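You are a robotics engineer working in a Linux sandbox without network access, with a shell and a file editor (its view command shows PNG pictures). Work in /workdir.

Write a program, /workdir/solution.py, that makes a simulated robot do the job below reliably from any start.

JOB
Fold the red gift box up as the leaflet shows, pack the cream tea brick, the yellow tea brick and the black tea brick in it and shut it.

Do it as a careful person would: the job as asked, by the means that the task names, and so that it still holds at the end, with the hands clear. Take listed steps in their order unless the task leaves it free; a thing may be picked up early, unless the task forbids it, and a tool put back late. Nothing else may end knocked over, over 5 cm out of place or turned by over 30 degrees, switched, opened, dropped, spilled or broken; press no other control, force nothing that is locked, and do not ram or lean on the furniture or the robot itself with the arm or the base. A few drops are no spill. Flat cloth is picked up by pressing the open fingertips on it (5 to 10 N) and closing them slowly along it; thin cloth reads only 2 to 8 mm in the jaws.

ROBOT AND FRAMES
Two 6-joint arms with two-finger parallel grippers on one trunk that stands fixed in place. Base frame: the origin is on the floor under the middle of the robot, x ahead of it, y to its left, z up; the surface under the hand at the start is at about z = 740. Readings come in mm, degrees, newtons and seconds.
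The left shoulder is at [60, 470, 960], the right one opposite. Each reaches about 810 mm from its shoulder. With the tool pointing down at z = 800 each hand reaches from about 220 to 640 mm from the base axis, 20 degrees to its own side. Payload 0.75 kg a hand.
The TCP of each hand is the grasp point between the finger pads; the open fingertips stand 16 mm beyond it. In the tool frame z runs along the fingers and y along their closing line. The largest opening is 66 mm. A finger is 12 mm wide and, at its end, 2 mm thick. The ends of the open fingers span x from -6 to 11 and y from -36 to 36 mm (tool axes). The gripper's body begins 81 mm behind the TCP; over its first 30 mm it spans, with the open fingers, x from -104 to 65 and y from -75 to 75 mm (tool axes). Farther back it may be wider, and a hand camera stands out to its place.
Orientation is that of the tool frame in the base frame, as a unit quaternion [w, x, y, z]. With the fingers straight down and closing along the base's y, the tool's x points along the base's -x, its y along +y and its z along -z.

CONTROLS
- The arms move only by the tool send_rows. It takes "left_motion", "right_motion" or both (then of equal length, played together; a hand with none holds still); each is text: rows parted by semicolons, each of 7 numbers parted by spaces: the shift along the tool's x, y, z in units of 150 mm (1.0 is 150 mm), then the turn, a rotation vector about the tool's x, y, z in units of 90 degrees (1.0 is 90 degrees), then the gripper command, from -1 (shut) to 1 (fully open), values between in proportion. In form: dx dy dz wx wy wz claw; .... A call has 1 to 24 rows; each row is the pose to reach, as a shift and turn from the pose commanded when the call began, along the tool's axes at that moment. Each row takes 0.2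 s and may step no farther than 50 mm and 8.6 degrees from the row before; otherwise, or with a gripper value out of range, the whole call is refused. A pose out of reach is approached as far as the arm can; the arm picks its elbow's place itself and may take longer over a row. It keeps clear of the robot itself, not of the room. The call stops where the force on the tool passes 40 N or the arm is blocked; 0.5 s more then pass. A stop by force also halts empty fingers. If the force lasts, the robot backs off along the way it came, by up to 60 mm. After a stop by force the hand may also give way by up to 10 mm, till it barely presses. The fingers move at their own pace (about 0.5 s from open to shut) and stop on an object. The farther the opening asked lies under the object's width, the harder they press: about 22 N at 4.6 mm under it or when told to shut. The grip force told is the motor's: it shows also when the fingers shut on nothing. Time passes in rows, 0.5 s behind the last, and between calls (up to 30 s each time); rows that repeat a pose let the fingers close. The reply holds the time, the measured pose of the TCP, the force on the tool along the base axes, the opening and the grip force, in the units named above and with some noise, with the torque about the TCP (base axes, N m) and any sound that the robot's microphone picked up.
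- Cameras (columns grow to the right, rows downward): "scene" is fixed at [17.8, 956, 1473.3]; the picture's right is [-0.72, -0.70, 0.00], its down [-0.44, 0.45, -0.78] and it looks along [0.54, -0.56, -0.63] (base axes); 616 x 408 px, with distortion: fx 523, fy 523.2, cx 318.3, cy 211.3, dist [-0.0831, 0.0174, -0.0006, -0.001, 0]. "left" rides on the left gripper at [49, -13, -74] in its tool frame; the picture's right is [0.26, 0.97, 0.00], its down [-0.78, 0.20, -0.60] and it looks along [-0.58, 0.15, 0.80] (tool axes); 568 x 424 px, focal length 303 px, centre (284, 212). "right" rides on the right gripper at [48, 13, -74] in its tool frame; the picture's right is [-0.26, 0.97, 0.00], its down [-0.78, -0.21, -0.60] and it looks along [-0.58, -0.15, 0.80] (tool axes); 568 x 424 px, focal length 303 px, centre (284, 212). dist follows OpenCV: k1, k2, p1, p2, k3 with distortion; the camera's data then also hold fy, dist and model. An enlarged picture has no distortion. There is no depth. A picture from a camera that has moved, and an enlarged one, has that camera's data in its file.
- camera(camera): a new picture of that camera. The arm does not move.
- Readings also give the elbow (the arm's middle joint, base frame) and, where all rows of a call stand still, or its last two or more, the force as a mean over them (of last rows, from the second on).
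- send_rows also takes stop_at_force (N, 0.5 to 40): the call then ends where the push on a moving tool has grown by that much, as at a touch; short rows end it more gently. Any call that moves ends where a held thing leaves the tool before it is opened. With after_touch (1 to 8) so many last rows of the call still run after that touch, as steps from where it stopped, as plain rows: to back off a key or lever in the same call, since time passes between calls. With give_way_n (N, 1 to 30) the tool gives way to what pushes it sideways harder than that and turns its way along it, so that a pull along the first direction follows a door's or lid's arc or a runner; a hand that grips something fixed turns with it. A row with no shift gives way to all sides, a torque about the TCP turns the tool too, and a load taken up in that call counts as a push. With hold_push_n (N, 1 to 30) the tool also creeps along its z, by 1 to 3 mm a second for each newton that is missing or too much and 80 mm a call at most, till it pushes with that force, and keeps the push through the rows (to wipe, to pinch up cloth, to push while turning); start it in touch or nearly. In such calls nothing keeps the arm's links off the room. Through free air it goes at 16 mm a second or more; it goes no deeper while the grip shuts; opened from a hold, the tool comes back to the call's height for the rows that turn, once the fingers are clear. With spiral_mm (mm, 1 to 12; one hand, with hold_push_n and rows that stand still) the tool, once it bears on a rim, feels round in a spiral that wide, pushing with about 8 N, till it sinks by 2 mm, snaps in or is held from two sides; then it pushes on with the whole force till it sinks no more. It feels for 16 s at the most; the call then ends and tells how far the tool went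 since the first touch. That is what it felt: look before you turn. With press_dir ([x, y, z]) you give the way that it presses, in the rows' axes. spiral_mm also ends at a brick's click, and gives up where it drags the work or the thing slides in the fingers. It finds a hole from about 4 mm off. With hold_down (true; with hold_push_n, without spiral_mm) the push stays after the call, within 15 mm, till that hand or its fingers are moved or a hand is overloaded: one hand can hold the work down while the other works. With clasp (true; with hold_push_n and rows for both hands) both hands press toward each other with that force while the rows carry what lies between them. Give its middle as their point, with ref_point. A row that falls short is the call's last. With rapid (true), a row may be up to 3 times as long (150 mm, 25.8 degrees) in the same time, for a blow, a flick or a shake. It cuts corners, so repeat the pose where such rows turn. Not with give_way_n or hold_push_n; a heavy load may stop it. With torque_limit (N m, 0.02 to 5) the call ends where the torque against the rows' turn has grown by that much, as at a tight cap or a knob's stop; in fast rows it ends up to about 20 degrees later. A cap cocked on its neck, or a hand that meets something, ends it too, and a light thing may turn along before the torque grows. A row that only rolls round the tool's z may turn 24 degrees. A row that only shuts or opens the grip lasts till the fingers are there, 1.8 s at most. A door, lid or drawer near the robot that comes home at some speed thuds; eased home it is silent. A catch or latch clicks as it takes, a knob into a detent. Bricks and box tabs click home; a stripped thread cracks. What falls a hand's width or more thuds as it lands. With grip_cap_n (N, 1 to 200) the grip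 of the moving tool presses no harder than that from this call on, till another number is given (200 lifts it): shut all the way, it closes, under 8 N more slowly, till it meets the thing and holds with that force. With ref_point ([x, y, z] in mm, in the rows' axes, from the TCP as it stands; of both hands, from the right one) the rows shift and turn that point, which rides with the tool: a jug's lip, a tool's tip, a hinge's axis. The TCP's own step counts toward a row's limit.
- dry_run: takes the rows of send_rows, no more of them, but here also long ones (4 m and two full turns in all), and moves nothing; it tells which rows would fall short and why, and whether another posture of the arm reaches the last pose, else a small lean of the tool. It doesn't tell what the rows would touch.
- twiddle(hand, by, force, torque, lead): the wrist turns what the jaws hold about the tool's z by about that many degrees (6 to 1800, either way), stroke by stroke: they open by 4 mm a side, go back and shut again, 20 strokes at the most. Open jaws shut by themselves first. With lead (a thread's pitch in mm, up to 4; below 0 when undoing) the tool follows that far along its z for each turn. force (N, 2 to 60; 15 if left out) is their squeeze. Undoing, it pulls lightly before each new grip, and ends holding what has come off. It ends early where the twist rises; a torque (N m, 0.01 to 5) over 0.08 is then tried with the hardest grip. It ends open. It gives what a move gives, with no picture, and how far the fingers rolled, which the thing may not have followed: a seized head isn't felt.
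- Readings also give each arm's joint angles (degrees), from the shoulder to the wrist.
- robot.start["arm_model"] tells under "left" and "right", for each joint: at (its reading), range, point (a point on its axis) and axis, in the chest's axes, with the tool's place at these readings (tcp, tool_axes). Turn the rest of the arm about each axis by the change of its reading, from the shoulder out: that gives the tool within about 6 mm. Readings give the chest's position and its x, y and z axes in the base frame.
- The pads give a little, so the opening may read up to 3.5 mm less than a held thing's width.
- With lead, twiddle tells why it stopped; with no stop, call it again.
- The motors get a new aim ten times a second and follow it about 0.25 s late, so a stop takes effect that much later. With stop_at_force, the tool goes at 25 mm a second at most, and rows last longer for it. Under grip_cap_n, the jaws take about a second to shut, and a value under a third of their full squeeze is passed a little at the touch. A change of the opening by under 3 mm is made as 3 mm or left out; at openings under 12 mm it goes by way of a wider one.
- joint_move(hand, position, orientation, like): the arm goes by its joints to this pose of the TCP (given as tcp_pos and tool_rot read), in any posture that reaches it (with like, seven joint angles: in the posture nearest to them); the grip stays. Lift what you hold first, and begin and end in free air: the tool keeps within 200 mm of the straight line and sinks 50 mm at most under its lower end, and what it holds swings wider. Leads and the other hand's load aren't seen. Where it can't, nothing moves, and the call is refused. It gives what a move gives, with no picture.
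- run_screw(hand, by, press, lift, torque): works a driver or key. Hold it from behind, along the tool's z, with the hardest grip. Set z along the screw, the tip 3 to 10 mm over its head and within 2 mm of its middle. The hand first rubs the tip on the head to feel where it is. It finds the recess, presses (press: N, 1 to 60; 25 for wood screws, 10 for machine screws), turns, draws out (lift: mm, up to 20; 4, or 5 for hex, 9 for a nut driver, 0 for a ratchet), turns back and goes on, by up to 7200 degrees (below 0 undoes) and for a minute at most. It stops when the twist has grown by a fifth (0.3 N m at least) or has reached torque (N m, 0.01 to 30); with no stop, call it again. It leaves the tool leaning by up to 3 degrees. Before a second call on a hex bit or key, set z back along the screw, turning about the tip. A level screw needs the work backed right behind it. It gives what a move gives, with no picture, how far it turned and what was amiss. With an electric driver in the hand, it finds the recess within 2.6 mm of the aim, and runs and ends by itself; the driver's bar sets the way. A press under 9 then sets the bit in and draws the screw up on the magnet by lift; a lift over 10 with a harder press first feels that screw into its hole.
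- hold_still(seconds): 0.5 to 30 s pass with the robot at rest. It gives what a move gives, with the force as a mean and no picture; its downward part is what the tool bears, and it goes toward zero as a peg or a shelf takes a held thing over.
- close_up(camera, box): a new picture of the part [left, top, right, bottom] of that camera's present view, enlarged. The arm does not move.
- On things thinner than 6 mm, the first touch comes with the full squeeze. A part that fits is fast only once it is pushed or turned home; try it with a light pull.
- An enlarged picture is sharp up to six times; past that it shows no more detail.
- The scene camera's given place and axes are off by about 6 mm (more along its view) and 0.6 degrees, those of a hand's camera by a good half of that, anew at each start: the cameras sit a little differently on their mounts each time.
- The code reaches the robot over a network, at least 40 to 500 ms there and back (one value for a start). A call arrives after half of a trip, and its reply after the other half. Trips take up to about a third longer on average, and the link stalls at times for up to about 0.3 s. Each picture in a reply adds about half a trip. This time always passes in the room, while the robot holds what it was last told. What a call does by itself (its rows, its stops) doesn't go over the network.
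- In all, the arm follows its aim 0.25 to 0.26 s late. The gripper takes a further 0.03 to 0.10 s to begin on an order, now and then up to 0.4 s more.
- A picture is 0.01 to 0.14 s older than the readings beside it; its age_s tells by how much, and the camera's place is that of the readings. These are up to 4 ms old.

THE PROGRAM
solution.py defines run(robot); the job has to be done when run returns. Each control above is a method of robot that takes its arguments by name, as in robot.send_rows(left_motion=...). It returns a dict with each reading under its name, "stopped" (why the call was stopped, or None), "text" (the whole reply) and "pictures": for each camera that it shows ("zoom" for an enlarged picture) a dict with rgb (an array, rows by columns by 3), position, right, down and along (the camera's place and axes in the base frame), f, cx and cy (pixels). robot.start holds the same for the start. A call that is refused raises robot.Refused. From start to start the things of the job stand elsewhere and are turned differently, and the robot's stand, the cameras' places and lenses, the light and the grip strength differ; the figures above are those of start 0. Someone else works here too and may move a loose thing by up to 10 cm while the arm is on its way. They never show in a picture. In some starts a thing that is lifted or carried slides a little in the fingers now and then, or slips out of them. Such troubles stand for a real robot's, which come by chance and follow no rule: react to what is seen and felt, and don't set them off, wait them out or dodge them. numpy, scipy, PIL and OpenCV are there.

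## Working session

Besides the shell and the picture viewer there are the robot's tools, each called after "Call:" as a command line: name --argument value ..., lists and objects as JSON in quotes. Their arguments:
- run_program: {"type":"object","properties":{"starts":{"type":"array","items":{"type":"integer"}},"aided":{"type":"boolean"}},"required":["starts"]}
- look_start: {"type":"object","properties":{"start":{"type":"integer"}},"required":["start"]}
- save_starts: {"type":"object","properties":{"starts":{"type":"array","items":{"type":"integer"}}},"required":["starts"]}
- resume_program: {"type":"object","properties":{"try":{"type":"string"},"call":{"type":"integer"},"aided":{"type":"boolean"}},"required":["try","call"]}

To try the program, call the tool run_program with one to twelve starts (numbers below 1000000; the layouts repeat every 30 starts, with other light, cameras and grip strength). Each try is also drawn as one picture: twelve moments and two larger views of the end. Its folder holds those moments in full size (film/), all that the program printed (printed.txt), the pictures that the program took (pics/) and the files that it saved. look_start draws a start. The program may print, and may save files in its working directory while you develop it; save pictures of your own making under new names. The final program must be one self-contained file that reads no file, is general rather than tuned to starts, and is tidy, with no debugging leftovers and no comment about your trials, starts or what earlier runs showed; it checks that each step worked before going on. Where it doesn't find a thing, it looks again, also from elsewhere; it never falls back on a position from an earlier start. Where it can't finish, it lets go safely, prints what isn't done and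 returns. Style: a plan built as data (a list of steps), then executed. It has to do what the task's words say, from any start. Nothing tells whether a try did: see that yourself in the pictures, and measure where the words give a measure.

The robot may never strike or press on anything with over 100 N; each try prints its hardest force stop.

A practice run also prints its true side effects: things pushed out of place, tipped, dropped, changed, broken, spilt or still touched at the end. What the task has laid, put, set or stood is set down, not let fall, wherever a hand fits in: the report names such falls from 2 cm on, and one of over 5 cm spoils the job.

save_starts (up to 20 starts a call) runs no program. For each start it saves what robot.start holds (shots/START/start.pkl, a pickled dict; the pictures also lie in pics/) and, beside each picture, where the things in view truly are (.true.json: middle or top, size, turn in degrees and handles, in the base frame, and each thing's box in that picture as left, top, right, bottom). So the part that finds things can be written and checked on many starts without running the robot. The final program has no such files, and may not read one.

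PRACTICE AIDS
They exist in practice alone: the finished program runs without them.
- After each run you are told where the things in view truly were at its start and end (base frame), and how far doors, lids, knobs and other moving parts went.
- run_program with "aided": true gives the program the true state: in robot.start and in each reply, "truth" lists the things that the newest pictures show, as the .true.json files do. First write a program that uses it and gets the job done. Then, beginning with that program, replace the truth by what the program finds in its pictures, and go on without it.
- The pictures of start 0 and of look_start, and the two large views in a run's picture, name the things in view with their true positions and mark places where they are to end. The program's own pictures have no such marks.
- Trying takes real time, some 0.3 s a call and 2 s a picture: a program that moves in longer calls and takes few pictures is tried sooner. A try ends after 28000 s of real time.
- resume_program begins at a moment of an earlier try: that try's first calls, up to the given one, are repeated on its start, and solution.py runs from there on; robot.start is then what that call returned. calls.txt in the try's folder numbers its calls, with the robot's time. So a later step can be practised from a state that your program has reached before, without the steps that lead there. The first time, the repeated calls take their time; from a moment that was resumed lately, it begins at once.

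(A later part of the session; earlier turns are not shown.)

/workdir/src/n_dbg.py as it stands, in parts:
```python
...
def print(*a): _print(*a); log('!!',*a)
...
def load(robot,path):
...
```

```bash
cd /workdir && cat src/k_plan.py src/n_dbg.py; cat mk.sh lg.sh tr.sh t.sh ed.py
```

```text
# ---------------------------------------------------------------- the plan

# Where the box lies for each part of the work, so that both hands reach it leaning to their own sides.
SIDES, FRONT, WINGS, LID = flat(375, 0, -90), flat(405, 20, 0), flat(505, 0, 90), flat(400, -70, 0)

SIDE_HOLD = Hold((-15, 0, 1), 180, 20, 0, 22)
EAR_HOLD = Hold((-50, -10, 1), 180, 15, 90, 20)
FRONT_HOLD = Hold((20, -76, 1), 270, 25, 180, 20)
KINK_HOLD = Hold((-21, -89, 1), 90, 42, 0, 24)
FLOOR_HOLD = Hold((0, 24, 1), 90, 42, 0, 24)
LID_HOLD = Hold((-45, 130, 1), 180, 25, 180, 22)
WING_HOLD = Hold((-20, 165, 1), 180, 25, 180, 24)
FLAP_HOLD = Hold((-20, 150, 1), 260, 35, 200, 24)
WALL_HOLD = Hold((-18, -53, 47.5), 270, 40, 180, 13)

# A step: its name, where the box must lie, what to do, and the range of angles for each fold that shows it done.
Step = namedtuple("Step", "what place act folds done", defaults=({}, None))


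def make_plan():
    plan = [Step("find the blank", None, get_bearings)]
    plan += [Step(f"lay the {colour} brick aside", None, partial(lay_aside, colour=colour)) for colour in COLOURS]
    plan += [Step("calibrate the arms at the work place", SIDES, calibrate)]
    for side in HANDS:
        name = side + " side"
        plan += [Step(f"start the {name}", SIDES, partial(start_side, side=side), {name: (6, 110)})]
    for side in HANDS:
        name = side + " side"
        act = partial(sweep, hand=side, name=name, top=153, radius=35, along=0 * V, holder=mirrored(SIDE_HOLD, side))
        plan += [Step(f"fold the {name} up", SIDES, act, {name: (70, 100)})]
    for side in HANDS:
        holder = mirrored(EAR_HOLD, side)
        plan += [Step(f"turn the {side} {end} ear in", SIDES, partial(turn_ear, side=side, end=end, holder=holder),
                      {f"{side} {end} ear": (66, 105)}) for end in ("front", "back")]
        plan += [Step(f"square the {side} back ear", SIDES, partial(flatten_ear, side=side, holder=holder), {side + " back ear": (85, 105)})]
    plan += [Step("start the front wall", FRONT, partial(start_crease, crease="front", top=32, side="left", holder=FRONT_HOLD), {"front": (3.5, 110)}),
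             Step("bend the inner wall", FRONT, partial(kink, holder=KINK_HOLD), {"top": (42, 110)}),
             Step("lock the front wall", FRONT, partial(roll_over, holder=FLOOR_HOLD), {"front": (80, 100), "inner": (60, 125)},
                  lambda rig: rig.clicks >= 2),
             Step("start the lid", WINGS, partial(start_crease, crease="lid", top=30, side="right", holder=LID_HOLD), {"lid": (4, 60)})]
    for side in HANDS:
        name = side + " wing"
        act = partial(sweep, hand=OTHER[side], name=name, top=178, radius=27, along=12 * V, holder=mirrored(WING_HOLD, side))
        plan += [Step(f"fold the {name} up", WINGS, act, {name: (86, 105)})]
    plan += [Step("fold the flap up", LID, partial(sweep, hand="left", name="flap", top=100, radius=27, along=0 * U, holder=FLAP_HOLD),
                  {"flap": (35, 100)}),
             Step("raise the back wall", LID, partial(raise_back, holder=WALL_HOLD), {"back": (25, 100), "lid": (10, 100)})]
    plan += [Step(f"pack the {colour} brick", LID, partial(pack, colour=colour), {}, partial(is_packed, colour=colour))
             for colour in COLOURS]
    plan += [Step("check the bricks", LID, count_bricks, {}, lambda rig: all(is_packed(rig, colour) for colour in COLOURS)),
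             Step("tuck the lid in", LID, partial(shut, holder=WALL_HOLD), {"back": (80, 98), "lid": (79, 102), "flap": (70, 125)}),
             Step("press the lid flush", LID, press_flush, {"back": (82, 98), "lid": (85, 102)})]
    return plan


PLAN = make_plan()
TRIES = 4


def let_go(rig):
    """Opens the fingers a little and takes both hands back and up, out of the work."""
    for hand in reversed(HANDS):
        arm = rig.arms[hand]
        try:
            if arm.width > 0.5 or arm.opening > 0:
                rig.go(hand, [Way(arm.goal, arm.width + 30)] * 2, cap=NO_CAP)
            if arm.tip[2] < rig.belief.table + 150:
                withdraw(rig, hand, 70)
            rise(rig, hand, 190)
        except Trouble as trouble:
            print(f"the {hand} hand could not back off: {trouble}")
        arm.pressing = 0.0


def is_done(rig, step):
    angles = rig.belief.angles
    return all(low <= angles[fold] <= high for fold, (low, high) in step.folds.items()) and (step.done is None or step.done(rig))


def attempt(rig, step, again):
    if again and step.place is not None:
        survey(rig, step.folds)
        if step.folds and is_done(rig, step):
            return True
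    if step.place is not None:
        bring(rig, step.place)
    step.act(rig)
    if step.folds:
        survey(rig, step.folds)
    return is_done(rig, step)


def carry_out(rig, step):
    for count in range(TRIES):
        try:
            if attempt(rig, step, count > 0):
                return True
            print(f"{step.what}: the check shows it not done")
        except Trouble as trouble:
            print(f"{step.what}: {trouble}")
            let_go(rig)
    return False


def run(robot):
    rig = Rig(robot)
    for number, step in enumerate(PLAN):
        if not carry_out(rig, step):
            print("Not done:", "; ".join(left.what for left in PLAN[number:]))
            return
    print("The box is folded, packed and shut.")
import pickle,os,sys,time,traceback
from PIL import Image
np.set_printoptions(precision=1,suppress=True,linewidth=200)
TN={'front':'front wall','top':'wall top','inner':'inner wall','back':'back wall','flap':'lid flap','left wing':'left lid wing','right wing':'right lid wing'}
_log=open('log.txt','a',buffering=1) if os.path.basename(os.getcwd())!='workdir' else sys.stdout
def log(*a): _log.write(' '.join(map(str,a))+'\n')
_print=print
def print(*a): _print(*a); log('!!',*a)
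def short(f): return ''.join(w[0] for w in f.split()) if ' ' in f else f
class Spy:
    """counts calls, remembers the truth, traces each call"""
    def __init__(s,robot,n=0): s.r=robot; s.n=n; s.start=robot.start; s.Refused=robot.Refused; s.truth={}; s.bricks=[]; s.clock=0; s.keep(robot.start); s.rig=None; s.old={}; s.tr=open('trace.txt','a',buffering=1)
    def keep(s,r):
        for t in r.get('truth') or []:
            if t['name']!='tea brick': s.truth[t['name']]=t
        s.bricks=[t for t in r.get('truth') or [] if t['name']=='tea brick']
        if 'clock' in r: s.clock=r['clock']
    def __getattr__(s,name):
        def call(**k):
            s.n+=1
            r=getattr(s.r,name)(**k); s.keep(r); s.last=r
            extra=[l for l in r['text'].splitlines() if not l.startswith(('clock','left_','right_','chest','left joints','right joints')) and 'times; it' not in l and 'stops so far' not in l]
            f=sys._getframe(1); st=[]
            while f and len(st)<9: st.append(f.f_code.co_name); f=f.f_back
            st=[x for x in st if x not in('play','go','work','run','attempt','carry_out','debug','<module>','take','g','<listcomp>') and not x.startswith('_')][:3]
            if extra and name not in('camera','close_up'): log('   [%d]'%s.n,'<'.join(st),extra)
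            line='%d %.0fs %s'%(s.n,s.clock,'<'.join(st))
            if name in('send_rows','joint_move') and s.rig:
                B=inv(s.rig.belief.box)
                for h in HANDS:
                    if h+'_motion' in k or k.get('hand')==h:
                        a=s.rig.arms[h]; T=s.rig.belief.tool(h,a.chain.inverse(from_reading(r[h+'_tcp_pos'],r[h+'_tool_rot']))[0])
                        line+=' %s%s lag%s w%.1f F%s'%(h[0],apply(B@T,TIP).round(),((apply(a.goal,TIP)-apply(T,TIP))@B[:3,:3].T).round(),r[h+'_gripper_width'],np.r_[B[:3,:3]@r[h+'_wrist_force'],r[h+'_finger_force']].round())
            if s.truth.get('red gift box'):
                b=s.truth['red gift box']; now=dict(s.angles(),x=b['centre'][0],y=b['centre'][1],z=b['centre'][2],yaw=b['yaw'],tilt=b['tilt'])
                ch={f:a for f,a in now.items() if abs(a-s.old.get(f,0))>.9}; s.old.update(ch)
                line+=' | '+' '.join('%s=%.0f'%(short(f),a) for f,a in ch.items())
            s.tr.write(re.sub(r'\s+',' ',line.replace('.]',']').replace('. ',' ').replace('[ ','[').replace('-0 ','0 '))+'\n')
            return r
        return call
    def angles(s):
        return {f:s.truth['red gift box '+TN.get(f,f)]['now'] for f in FOLDS if 'red gift box '+TN.get(f,f) in s.truth}
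def compare(rig):
    r=rig.robot; be=rig.belief; b=r.truth.get('red gift box'); B=be.box
    if not b: return 'box %s %.0f '%(B[:2,3],yaw_of(B))+' '.join('%s=%.0f'%(short(f),a) for f,a in be.angles.items() if abs(a)>2)
    an=r.angles(); last=getattr(r,'shown',{}); r.__dict__['shown']=dict(an); last=last if isinstance(last,dict) else {}
    return 'box %s %.0f err %s %.1f '%(B[:2,3].round(),yaw_of(B),B[:3,3]+[0,0,1]-b['centre'],wrap(yaw_of(B)-b['yaw']))+' '.join('%s=%.0f(%.0f)'%(short(f),a,be.angles[f]) for f,a in an.items() if abs(a-be.angles[f])>2.5 or abs(a-last.get(f,0))>1.5)
def save(rig,k):
    pickle.dump((rig.robot.n,k,{k:v for k,v in rig.__dict__.items() if k not in('belief','arms','robot')},{k:v for k,v in rig.belief.__dict__.items() if k!='chains'},{h:{k:v for k,v in a.__dict__.items() if k not in('chain','belief')} for h,a in rig.arms.items()},{h:a.chain.__dict__ for h,a in rig.arms.items()}),open(f'ck_{rig.robot.n}.pkl','wb'))
def load(robot,path):
    n,k,rd,bd,ad,cd=pickle.load(open(path,'rb'))
    rig=Rig.__new__(Rig); rig.__dict__.update(rd); rig.robot=robot and Spy(robot,n)
    ch={}
    for h in HANDS: ch[h]=Chain.__new__(Chain); ch[h].__dict__.update(cd[h])
    rig.belief=Belief.__new__(Belief); rig.belief.__dict__.update(bd); rig.belief.chains=ch; rig.arms={}
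    if not hasattr(rig.belief,'surveyed'): rig.belief.surveyed=rig.belief.angles
    for h in HANDS:
        a=Arm.__new__(Arm); a.__dict__.update(ad[h]); a.chain=ch[h]; a.belief=rig.belief; rig.arms[h]=a
    return rig,k
def snap(rig,tag,at=(0,0,20),size=170):
    """scene close-up round a point of the box frame"""
    v=View('scene',SCENE[0]); P=apply(inv(v.read),apply(rig.belief.box,at)); u=v.project(P); w=size*v.f[0]/P[2]
    w=max(w,52); box=[int(max(u[0]-w,0)),int(max(u[1]-w*.66,0)),int(min(u[0]+w,v.width)),int(min(u[1]+w*.66,v.height))]
    im=np.ascontiguousarray(rig.robot.close_up(camera='scene',box=box)['pictures']['zoom']['rgb'])
    im=np.uint8(255*np.clip(im/np.percentile(im,99),0,1)**.7)
    cv2.putText(im,'%d %s'%(rig.robot.n,tag),(4,18),0,.6,(255,255,0),2); Image.fromarray(im).save('snap_%04d.jpg'%rig.robot.n)
SCENE=[None]
def overlay(be,view,name,tag=''):
    C=inv(be.box)@be.camera(view)[0]; im=np.uint8(255*np.clip(view.rgb/np.percentile(view.rgb,99),0,1)**.7)
    im[view.hidden]=im[view.hidden]//2+np.uint8([0,0,60])
    m=match_rim(view,C,be.angles,3); tg=m.target[m.found]
    for ring in outlines(be.angles):
        X=apply(inv(C),ring)
        if X[:,2].min()>10: cv2.polylines(im,[np.int32(view.project(X)*16)],True,(0,255,255),1,cv2.LINE_AA,4)
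    for t in tg: im[int(np.clip(t[1]+.5,0,view.height-1)),int(np.clip(t[0]+.5,0,view.width-1))]=(255,255,0)
    cv2.putText(im,'%s %s'%(name,tag),(4,18),0,.6,(255,255,0),2); Image.fromarray(im).save('ov_%s.jpg'%name)
_see=Belief.see_box; RIG=[None]
def see_box(be,views,reaches):
    rig=RIG[0]; n=rig.robot.n; st=be.state; tips={h:apply(inv(be.box),a.tip) for h,a in rig.arms.items()}
    who=[sys._getframe(k).f_code.co_name for k in (1,2)]; who=who[who[0]=='fit_box']
    met,tried=_see(be,views,reaches)
    rig.robot.tr.write('   %s %s %d/%d %s\n'%(who,''.join(v.name[0] for v in views),met,tried,'%s d%.3f'%(apply(inv(be.box),rig.arms[views[0].name].tip)-tips[views[0].name],discord(be,views[0])) if who=='look' else ''))
    if who!='seek_box' and len(views)==1:
        for v in views: overlay(be,v,'%04d%s'%(n,v.name[0]),'%s %d/%d%s'%(who,met,tried,' d%.3f'%discord(be,v) if who=='look' else ''))
    if not os.path.exists('see_%04d.pkl'%n) and len(views)==1: pickle.dump((st,reaches,[(v.name,v.rgb,v.read,v.f,v.centre,v.dist,np.packbits(v.hidden)) for v in views],rig.robot.angles(),rig.robot.truth.get('red gift box'),{h:c.__dict__ for h,c in be.chains.items()}),open('see_%04d.pkl'%n,'wb'))
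    return met,tried
_read=read_box
def read_box_(be,views,folds):
    rig=RIG[0]; n=rig.robot.n; t0=time.time()
    pickle.dump((be.state,(list(folds),be.surveyed),[(v.name,v.rgb,v.read,v.f,v.centre,v.dist,np.packbits(v.hidden)) for v in views],rig.robot.angles(),rig.robot.truth.get('red gift box'),{h:c.__dict__ for h,c in be.chains.items()}),open('sur_%04d.pkl'%n,'wb'))
    ok=_read(be,views,folds)
    for k,v in enumerate(views): overlay(be,v,'%04d%d%s'%(n,k,v.name[0]),'survey')
    rig.robot.tr.write('   read %s %.1fs misfits %s\n'%(ok,time.time()-t0,misfits(be,views,be.angles))); return ok
_spot=spot_bricks
def spot_bricks_(view,camera,plane,radius):
    f=_spot(view,camera,plane,radius); r=RIG[0].robot; out=[]
    for c,T in f.items():
        t=min(r.bricks,key=lambda b:np.linalg.norm(b['centre'][:2]-T[:2,3]),default=None)
        out.append('%s %s'%(c,T[:2,3].round())+(' err %s %.0f'%(T[:2,3]-t['centre'][:2],wrap(2*(yaw_of(T)-t['yaw']))/2) if t else ''))
    r.tr.write('   spot '+'; '.join(out)+'\n'); return f
def debug(robot,ck=None,stop=99,tries=None,after=None):
    global TRIES,spot_bricks,read_box
    Belief.see_box=see_box; spot_bricks=spot_bricks_; read_box=read_box_
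    if tries: TRIES=tries
    if ck:
        import glob
        def dirof(c): return '/workdir/runs/'+c[0].replace('.','_start')
        def miss(c):
            r,_=load(None,'%s/ck_%d.pkl'%(dirof(c),c[1])); s=robot.start
            if 'right_tcp_pos' in s: return sum(np.linalg.norm(a.chain.forward(a.q)[0][:3,3]-s[h+'_tcp_pos']) for h,a in r.arms.items())
            return sum(np.linalg.norm((a.chain.forward(a.q)[0]@camera_mount(h))[:3,3]-s['pictures'][h]['position']) for h,a in r.arms.items() if h in s['pictures'])
        if isinstance(ck,list): log([round(miss(c),1) for c in ck]); ck=min(ck,key=miss)
        d=dirof(ck); rig,k=load(robot,'%s/ck_%d.pkl'%(d,ck[1])); SCENE[0]=pickle.load(open(d+'/scene.pkl','rb'))
    else: rig,k=Rig(Spy(robot)),0; SCENE[0]=robot.start['pictures']['scene']
    pickle.dump(SCENE[0],open('scene.pkl','wb')); RIG[0]=rig.robot.rig=rig; t0=time.time()
    try:
        for k in range(k,min(stop,len(PLAN))):
            rig.robot.tr.write('== %d %s\n'%(k,PLAN[k].what))
            ok=carry_out(rig,PLAN[k]); save(rig,k+1)
            log('%d %s%s [%d %.0fs/%.0fs] %s'%(k,PLAN[k].what,'' if ok else ' FAILED',rig.robot.n,rig.robot.clock,time.time()-t0,compare(rig)))
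            if not ok: break
        if after: after(rig)
    except Exception: log(traceback.format_exc()[-900:])
def tips(rig,hand,tag=''):
    a=rig.arms[hand]; T=inv(rig.belief.box)@a.tool
    log('      %s w%.1f'%(tag,a.width),*sorted((apply(T,TIP+k*a.width/2*V) for k in(1,-1)),key=lambda p:abs(p[0])))
#!/bin/bash
# mk.sh 'args of debug()'
cd /workdir; cat src/[a-n]_*.py > solution.py; printf '\ndef run(robot):\n    debug(robot,%s)\n' "$1" >> solution.py; python3 -c "import ast;ast.parse(open('solution.py').read())"
#!/bin/bash
# lg.sh run [from step]: short logs of all starts of a run
for d in /workdir/runs/$1_start*; do echo "== ${d##*_start}"; awk -v f=${2:-0} '/^[0-9]+ /{if($1>=f||/FAILED/)print;next}{print}' $d/log.txt | grep -v "left the tool" | sed -E 's/ box \[[^]]*\] -?[0-9]+ err \[[^]]*\] -?[0-9.]+//; s/ the / /g; s/\/[0-9]+s\]/]/' | cut -c1-150; done
#!/bin/bash
# tr.sh run first last [pattern]
awk -v a=$2 -v b=$3 '/^[0-9]/{n=$1} n>=a&&n<=b' $(ls -d /workdir/runs/${1/./_start} /workdir/runs/$1_* 2>/dev/null | head -1)/trace.txt | grep -vE "take_of_box|^[0-9]+ [0-9]+s (swing|rise|spot).*\| ?$" | grep -E "${4:-.}" | sed -E 's/^([0-9]+) [0-9]+s /\1 /; s/<[a-z_<]+//; s/ F\[[^]]*\]/'"${F:+&}"'/g' | cut -c1-170
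#!/bin/bash
cd /workdir; PYTHONPATH=/workdir:$PYTHONPATH python3 "$@"
def sub(f,a,b):
    import glob
    f=glob.glob('/workdir/src/'+f+'_*.py')[0] if len(f)==1 else f
    s=open(f).read(); assert s.count(a)==1,(f,a,s.count(a)); open(f,'w').write(s.replace(a,b))
def redef(f,name,text):
    """replaces a top-level def"""
    import glob,re
    f=glob.glob('/workdir/src/'+f+'_*.py')[0]; s=open(f).read()
    m=re.search(r'^def %s\(.*?(?=^\S|\Z)'%name,s,re.S|re.M); assert m,name
    tail=re.search(r'\n*$',m[0])[0]
    open(f,'w').write(s[:m.start()]+(text.strip('\n')+tail if text else '')+s[m.end():])
```

```bash
cd /workdir && ls runs | tail -30; ls runs/080_start7 | head -20; ls runs/080_start7/pics | tail -30; grep -n "spot" runs/080_start7/trace.txt | tail -30; cat runs/080_start7/pics/$(ls runs/080_start7/pics | grep json | tail -1) | head -c 1500; ls shots | head -40; df -h . | tail -1
```

```text
060_start12
061_start12
062_start12
063_start12
064_start12
065_start12
066_start12
067_start12
068_start12
069_start12
070_start12
071_start12
072_start12
073_start12
074_start12
075_start12
076_start12
077_start0
077_start1
077_start2
077_start3
078_start0
079_start0
079_start1
079_start2
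079_start3
080_start4
080_start5
080_start6
080_start7
calls.txt
ck_142.pkl
ck_164.pkl
ck_186.pkl
ck_219.pkl
ck_251.pkl
ck_28.pkl
ck_280.pkl
ck_308.pkl
ck_333.pkl
ck_362.pkl
ck_390.pkl
ck_415.pkl
ck_463.pkl
ck_487.pkl
ck_541.pkl
ck_590.pkl
ck_62.pkl
ck_620.pkl
ck_650.pkl
940_right.json
940_right.png
943_right.json
943_right.png
946_right.json
946_right.png
949_right.json
949_right.png
952_right.json
952_right.png
955_right.json
955_right.png
958_right.json
958_right.png
961_right.json
961_right.png
964_right.json
964_right.png
967_right.json
967_right.png
970_right.json
970_right.png
973_right.json
973_right.png
976_right.json
976_right.png
979_right.json
979_right.png
983_right.json
983_right.png
1076:858 2017s spot<look_over<find_brick | 
1077:   spot cream [345. -76.] err [ 2. -4.] 0; black [ 414. -277.] err [-1.5 -6. ] 0
1097:875 2053s spot<look_over<find_brick | 
1098:   spot black [ 415. -277.] err [-1. -6.] 0; cream [402. -76.] err [ 1.5 -4.5] -2
1101:878 2059s spot<look_over<find_brick | 
1102:   spot cream [401. -76.] err [ 1.  -4.5] -2
1105:881 2066s spot<look_over<find_brick | 
1106:   spot black [ 414. -277.] err [-1.5 -6. ] 0
1109:884 2073s spot<look_over<find_brick | 
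1110:   spot cream [345. -78.] err [ 2.  -5.5] -1
1113:887 2079s spot<look_over<find_brick | 
1114:   spot 
1117:890 2085s spot<look_over<find_brick | 
1118:   spot 
1121:893 2092s spot<look_over<find_brick | 
1122:   spot cream [344. -76.] err [ 1.5 -4.5] 0
1125:896 2098s spot<look_over<find_brick | 
1126:   spot cream [344. -77.] err [ 1. -5.] -1
1129:899 2103s spot<look_over<find_brick | 
1130:   spot 
1133:902 2110s spot<look_over<find_brick | 
1134:   spot black [ 414. -278.] err [-1.5 -6.5] 0
1137:905 2117s spot<look_over<find_brick | 
1138:   spot cream [345. -78.] err [ 2. -6.] -1
1141:908 2122s spot<look_over<find_brick | 
1142:   spot 
1145:911 2127s spot<look_over<find_brick | 
1146:   spot 
1149:914 2135s spot<look_over<find_brick | 
1150:   spot cream [345. -76.] err [ 2. -4.] 0; black [ 415. -277.] err [-1. -6.] -1
{"position": [219.2, -216.7, 968.0], "right": [-0.7012, 0.7129, -0.0092], "down": [0.5985, 0.5955, 0.5358], "along": [0.3875, 0.3701, -0.8443], "f": 303.4, "cx": 284.0, "cy": 212.0, "age_s": 0.04}0
1
10
11
12
13
14
15
16
17
18
19
2
3
4
5
6
7
8
9
/dev/vda        252G  3.8G   78G   5% /
```

```bash
cd /workdir && cat rep.py dev.py tmp/m1.py
```

```text
from dev import *
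def load_see(f):
    st,reaches,vs,an,b,cd=pickle.load(open(f,'rb')); ch={}
    for h in HANDS: ch[h]=Chain.__new__(Chain); ch[h].__dict__.update(cd[h])
    be=Belief(ch); be.state=st; views=[]
    for name,rgb,read,f_,c,dist,hid in vs:
        v=View(name,dict(rgb=rgb,right=read[:3,0],down=read[:3,1],along=read[:3,2],position=read[:3,3],f=f_[0],fy=f_[1],cx=c[0]+.5,cy=c[1]+.5,dist=dist))
        v.hidden=np.unpackbits(hid)[:v.hidden.size].reshape(v.hidden.shape)>0; views.append(v)
    return be,views,reaches,an,b
def run_dir(n): return sorted(glob.glob('/workdir/runs/%s*'%n.replace('.','_start')))[0]
# offline helpers
import json,pickle,glob,os,sys
from PIL import Image
for f in sorted(glob.glob('/workdir/src/[a-m]_*.py')): exec(open(f).read())
def loadpic(path):
    j=json.load(open(path+'.json')); j['rgb']=np.asarray(Image.open(path+'.png').convert('RGB')); return j
def lastrun(): return sorted(glob.glob('/workdir/runs/*'))[-1]
def mosaic(ims,cols,out='/workdir/tmp/a.png',scale=1):
    h=max(i.shape[0] for i in ims); w=max(i.shape[1] for i in ims)
    W=np.zeros((h*((len(ims)+cols-1)//cols),w*cols,3),'uint8')
    for k,i in enumerate(ims):
        if i.ndim==2: i=np.dstack([i]*3)
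        W[h*(k//cols):h*(k//cols)+i.shape[0],w*(k%cols):w*(k%cols)+i.shape[1]]=i
    if scale!=1: W=cv2.resize(W,None,fx=scale,fy=scale,interpolation=cv2.INTER_AREA if scale<1 else cv2.INTER_CUBIC)
    Image.fromarray(W).save(out)
np.set_printoptions(precision=2,suppress=True,linewidth=170)
from dev import *
d=sorted(glob.glob('/workdir/runs/'+sys.argv[1].replace('.','_start')+'*'))[0]
ims=[]
for n in sys.argv[2:]:
    for f in sorted(glob.glob(d+'/pics/%s_*.png'%n)):
        im=np.asarray(Image.open(f).convert('RGB')).copy(); cv2.putText(im,os.path.basename(f),(4,18),0,.6,(255,255,0),2); ims.append(im)
mosaic(ims,min(len(ims),2 if len(ims)<5 else 3),scale=1 if len(ims)<5 else .8)
```

```bash
cd /workdir && python3 - <<'E'
import json,glob
j=json.load(open(glob.glob('shots/7/pics/*scene.true.json')[0]))
print(type(j)); 
for t in (j if isinstance(j,list) else j['things']):
    if 'brick' in t['name']: print(t)
E
./t.sh tmp/m1.py 080.7 $(grep -E "^[0-9]+ .*spot" runs/080_start7/trace.txt | awk '$1>700&&$1<790{print $1}' | head -6); grep -A1 -E "^[0-9]+ .*spot" runs/080_start7/trace.txt | grep -v '^--' | head -70 | paste - - | cut -c1-200; ls runs/080_start7/pics | wc -l
```

```text
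<class 'dict'>
{'name': 'tea brick', 'centre': [308.0, -1.0, 749.0], 'size': [44.0, 76.0, 18.0], 'yaw': 122.0, 'tilt': 0, 'foot_top_z': [740.0, 758.0], 'box': [267, 303, 297, 339]}
{'name': 'tea brick', 'centre': [486.0, -309.0, 749.0], 'size': [44.0, 76.0, 18.0], 'yaw': 35.0, 'tilt': 0, 'foot_top_z': [740.0, 758.0], 'box': [478, 334, 492, 358]}
{'name': 'tea brick', 'centre': [477.0, -77.0, 749.0], 'size': [44.0, 76.0, 18.0], 'yaw': -100.0, 'tilt': 0, 'foot_top_z': [740.0, 758.0], 'box': [346, 278, 386, 309]}
31 71s spot<look_over<find_brick | 	   spot yellow [ 484. -314.] err [-1.5 -4.5] -1
34 76s spot<look_over<find_brick | 	   spot yellow [ 484. -314.] err [-2.  -4.5] -2
37 82s spot<look_over<find_brick | 	   spot black [479. -82.] err [ 2. -5.] 0
40 88s spot<look_over<find_brick | 	   spot yellow [ 484. -314.] err [-1.5 -5. ] -2
43 94s spot<look_over<find_brick | 	   spot black [479. -82.] err [ 2. -5.] 0
46 102s spot<look_over<find_brick | 	   spot yellow [ 485. -313.] err [-1. -4.] -1
49 108s spot<look_over<find_brick | 	   spot cream [310.  -4.] err [ 1.5 -3.5] -1
53 115s spot<pick<move_brick | 	   spot cream [309.  -5.] err [ 1.1 -3.8] -1
61 131s spot<let_loose<move_brick | 	   spot cream [ 335. -272.] err [-1.  -2.5] -1
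66 141s spot<pick<move_brick | 	   spot 
70 148s spot<look_over<find_brick | 	   spot yellow [ 484. -314.] err [-1.5 -4.5] -1
73 154s spot<look_over<find_brick | 	   spot 
76 161s spot<look_over<find_brick | 	   spot cream [ 336. -273.] err [-0.5 -3. ] -1; yellow [ 484. -314.] err [-1.5 -4.5] -2
79 168s spot<look_over<find_brick | 	   spot black [384. -63.] err [ 2.5 -4. ] 0
83 176s spot<pick<move_brick | 	   spot black [383. -63.] err [ 2.4 -4.5] 0
91 192s spot<let_loose<move_brick | 	   spot black [ 415. -276.] err [-1. -5.] -1
731 1758s spot<pick<move_brick | 	   spot cream [ 334. -275.] err [-2. -5.] -1; black [ 414. -278.] err [-2. -7.] -1
742 1776s spot<let_loose<move_brick | 	   spot cream [351. -77.] err [ 0.9 -5.2] -0
747 1787s spot<pick<move_brick | 	   spot yellow [ 483. -316.] err [-3.1 -6.7] -1
758 1806s spot<let_loose<move_brick | 	   spot cream [401. -77.] err [ 1.2 -4.9] -1
763 1818s spot<look_over<find_brick | 	   spot black [ 415. -276.] err [-1.  -5.5] 0; cream [401. -76.] err [ 1.  -3.5] -2
766 1824s spot<look_over<find_brick | 	   spot cream [401. -76.] err [ 1. -4.] -2
769 1832s spot<look_over<find_brick | 	   spot black [ 414. -276.] err [-1.5 -5.5] 0
772 1838s spot<look_over<find_brick | 	   spot cream [345. -77.] err [ 2. -5.] -1
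775 1844s spot<look_over<find_brick | 	   spot 
778 1850s spot<look_over<find_brick | 	   spot 
781 1857s spot<look_over<find_brick | 	   spot cream [345. -76.] err [ 2.  -3.5] 0
784 1863s spot<look_over<find_brick | 	   spot cream [402. -76.] err [ 1.5 -3.5] -1
787 1869s spot<look_over<find_brick | 	   spot 
790 1876s spot<look_over<find_brick | 	   spot black [ 414. -276.] err [-1.5 -5.5] 0
793 1882s spot<look_over<find_brick | 	   spot cream [345. -78.] err [ 2.  -5.5] -1
796 1887s spot<look_over<find_brick | 	   spot 
799 1893s spot<look_over<find_brick | 	   spot 
802 1900s spot<look_over<find_brick | 	   spot cream [346. -76.] err [ 2.5 -4. ] -1; black [ 415. -277.] err [-1. -6.] -1
819 1935s spot<look_over<find_brick | 	   spot black [ 415. -277.] err [-1. -6.] 0; cream [402. -76.] err [ 1.5 -4. ] -2
450
```

```bash
cd /workdir && ./t.sh tmp/m1.py 080.7 $(ls runs/080_start7/pics | grep png | awk -F_ '$1>=728&&$1<=766{print $1}' | tr '\n' ' ' | cut -d' ' -f1-9); ls runs/080_start7/pics | grep png | awk -F_ '$1>=728&&$1<=766{print $1}' | tr '\n' ' '
```

```text
729 732 734 737 742 757 759 762 764 
```

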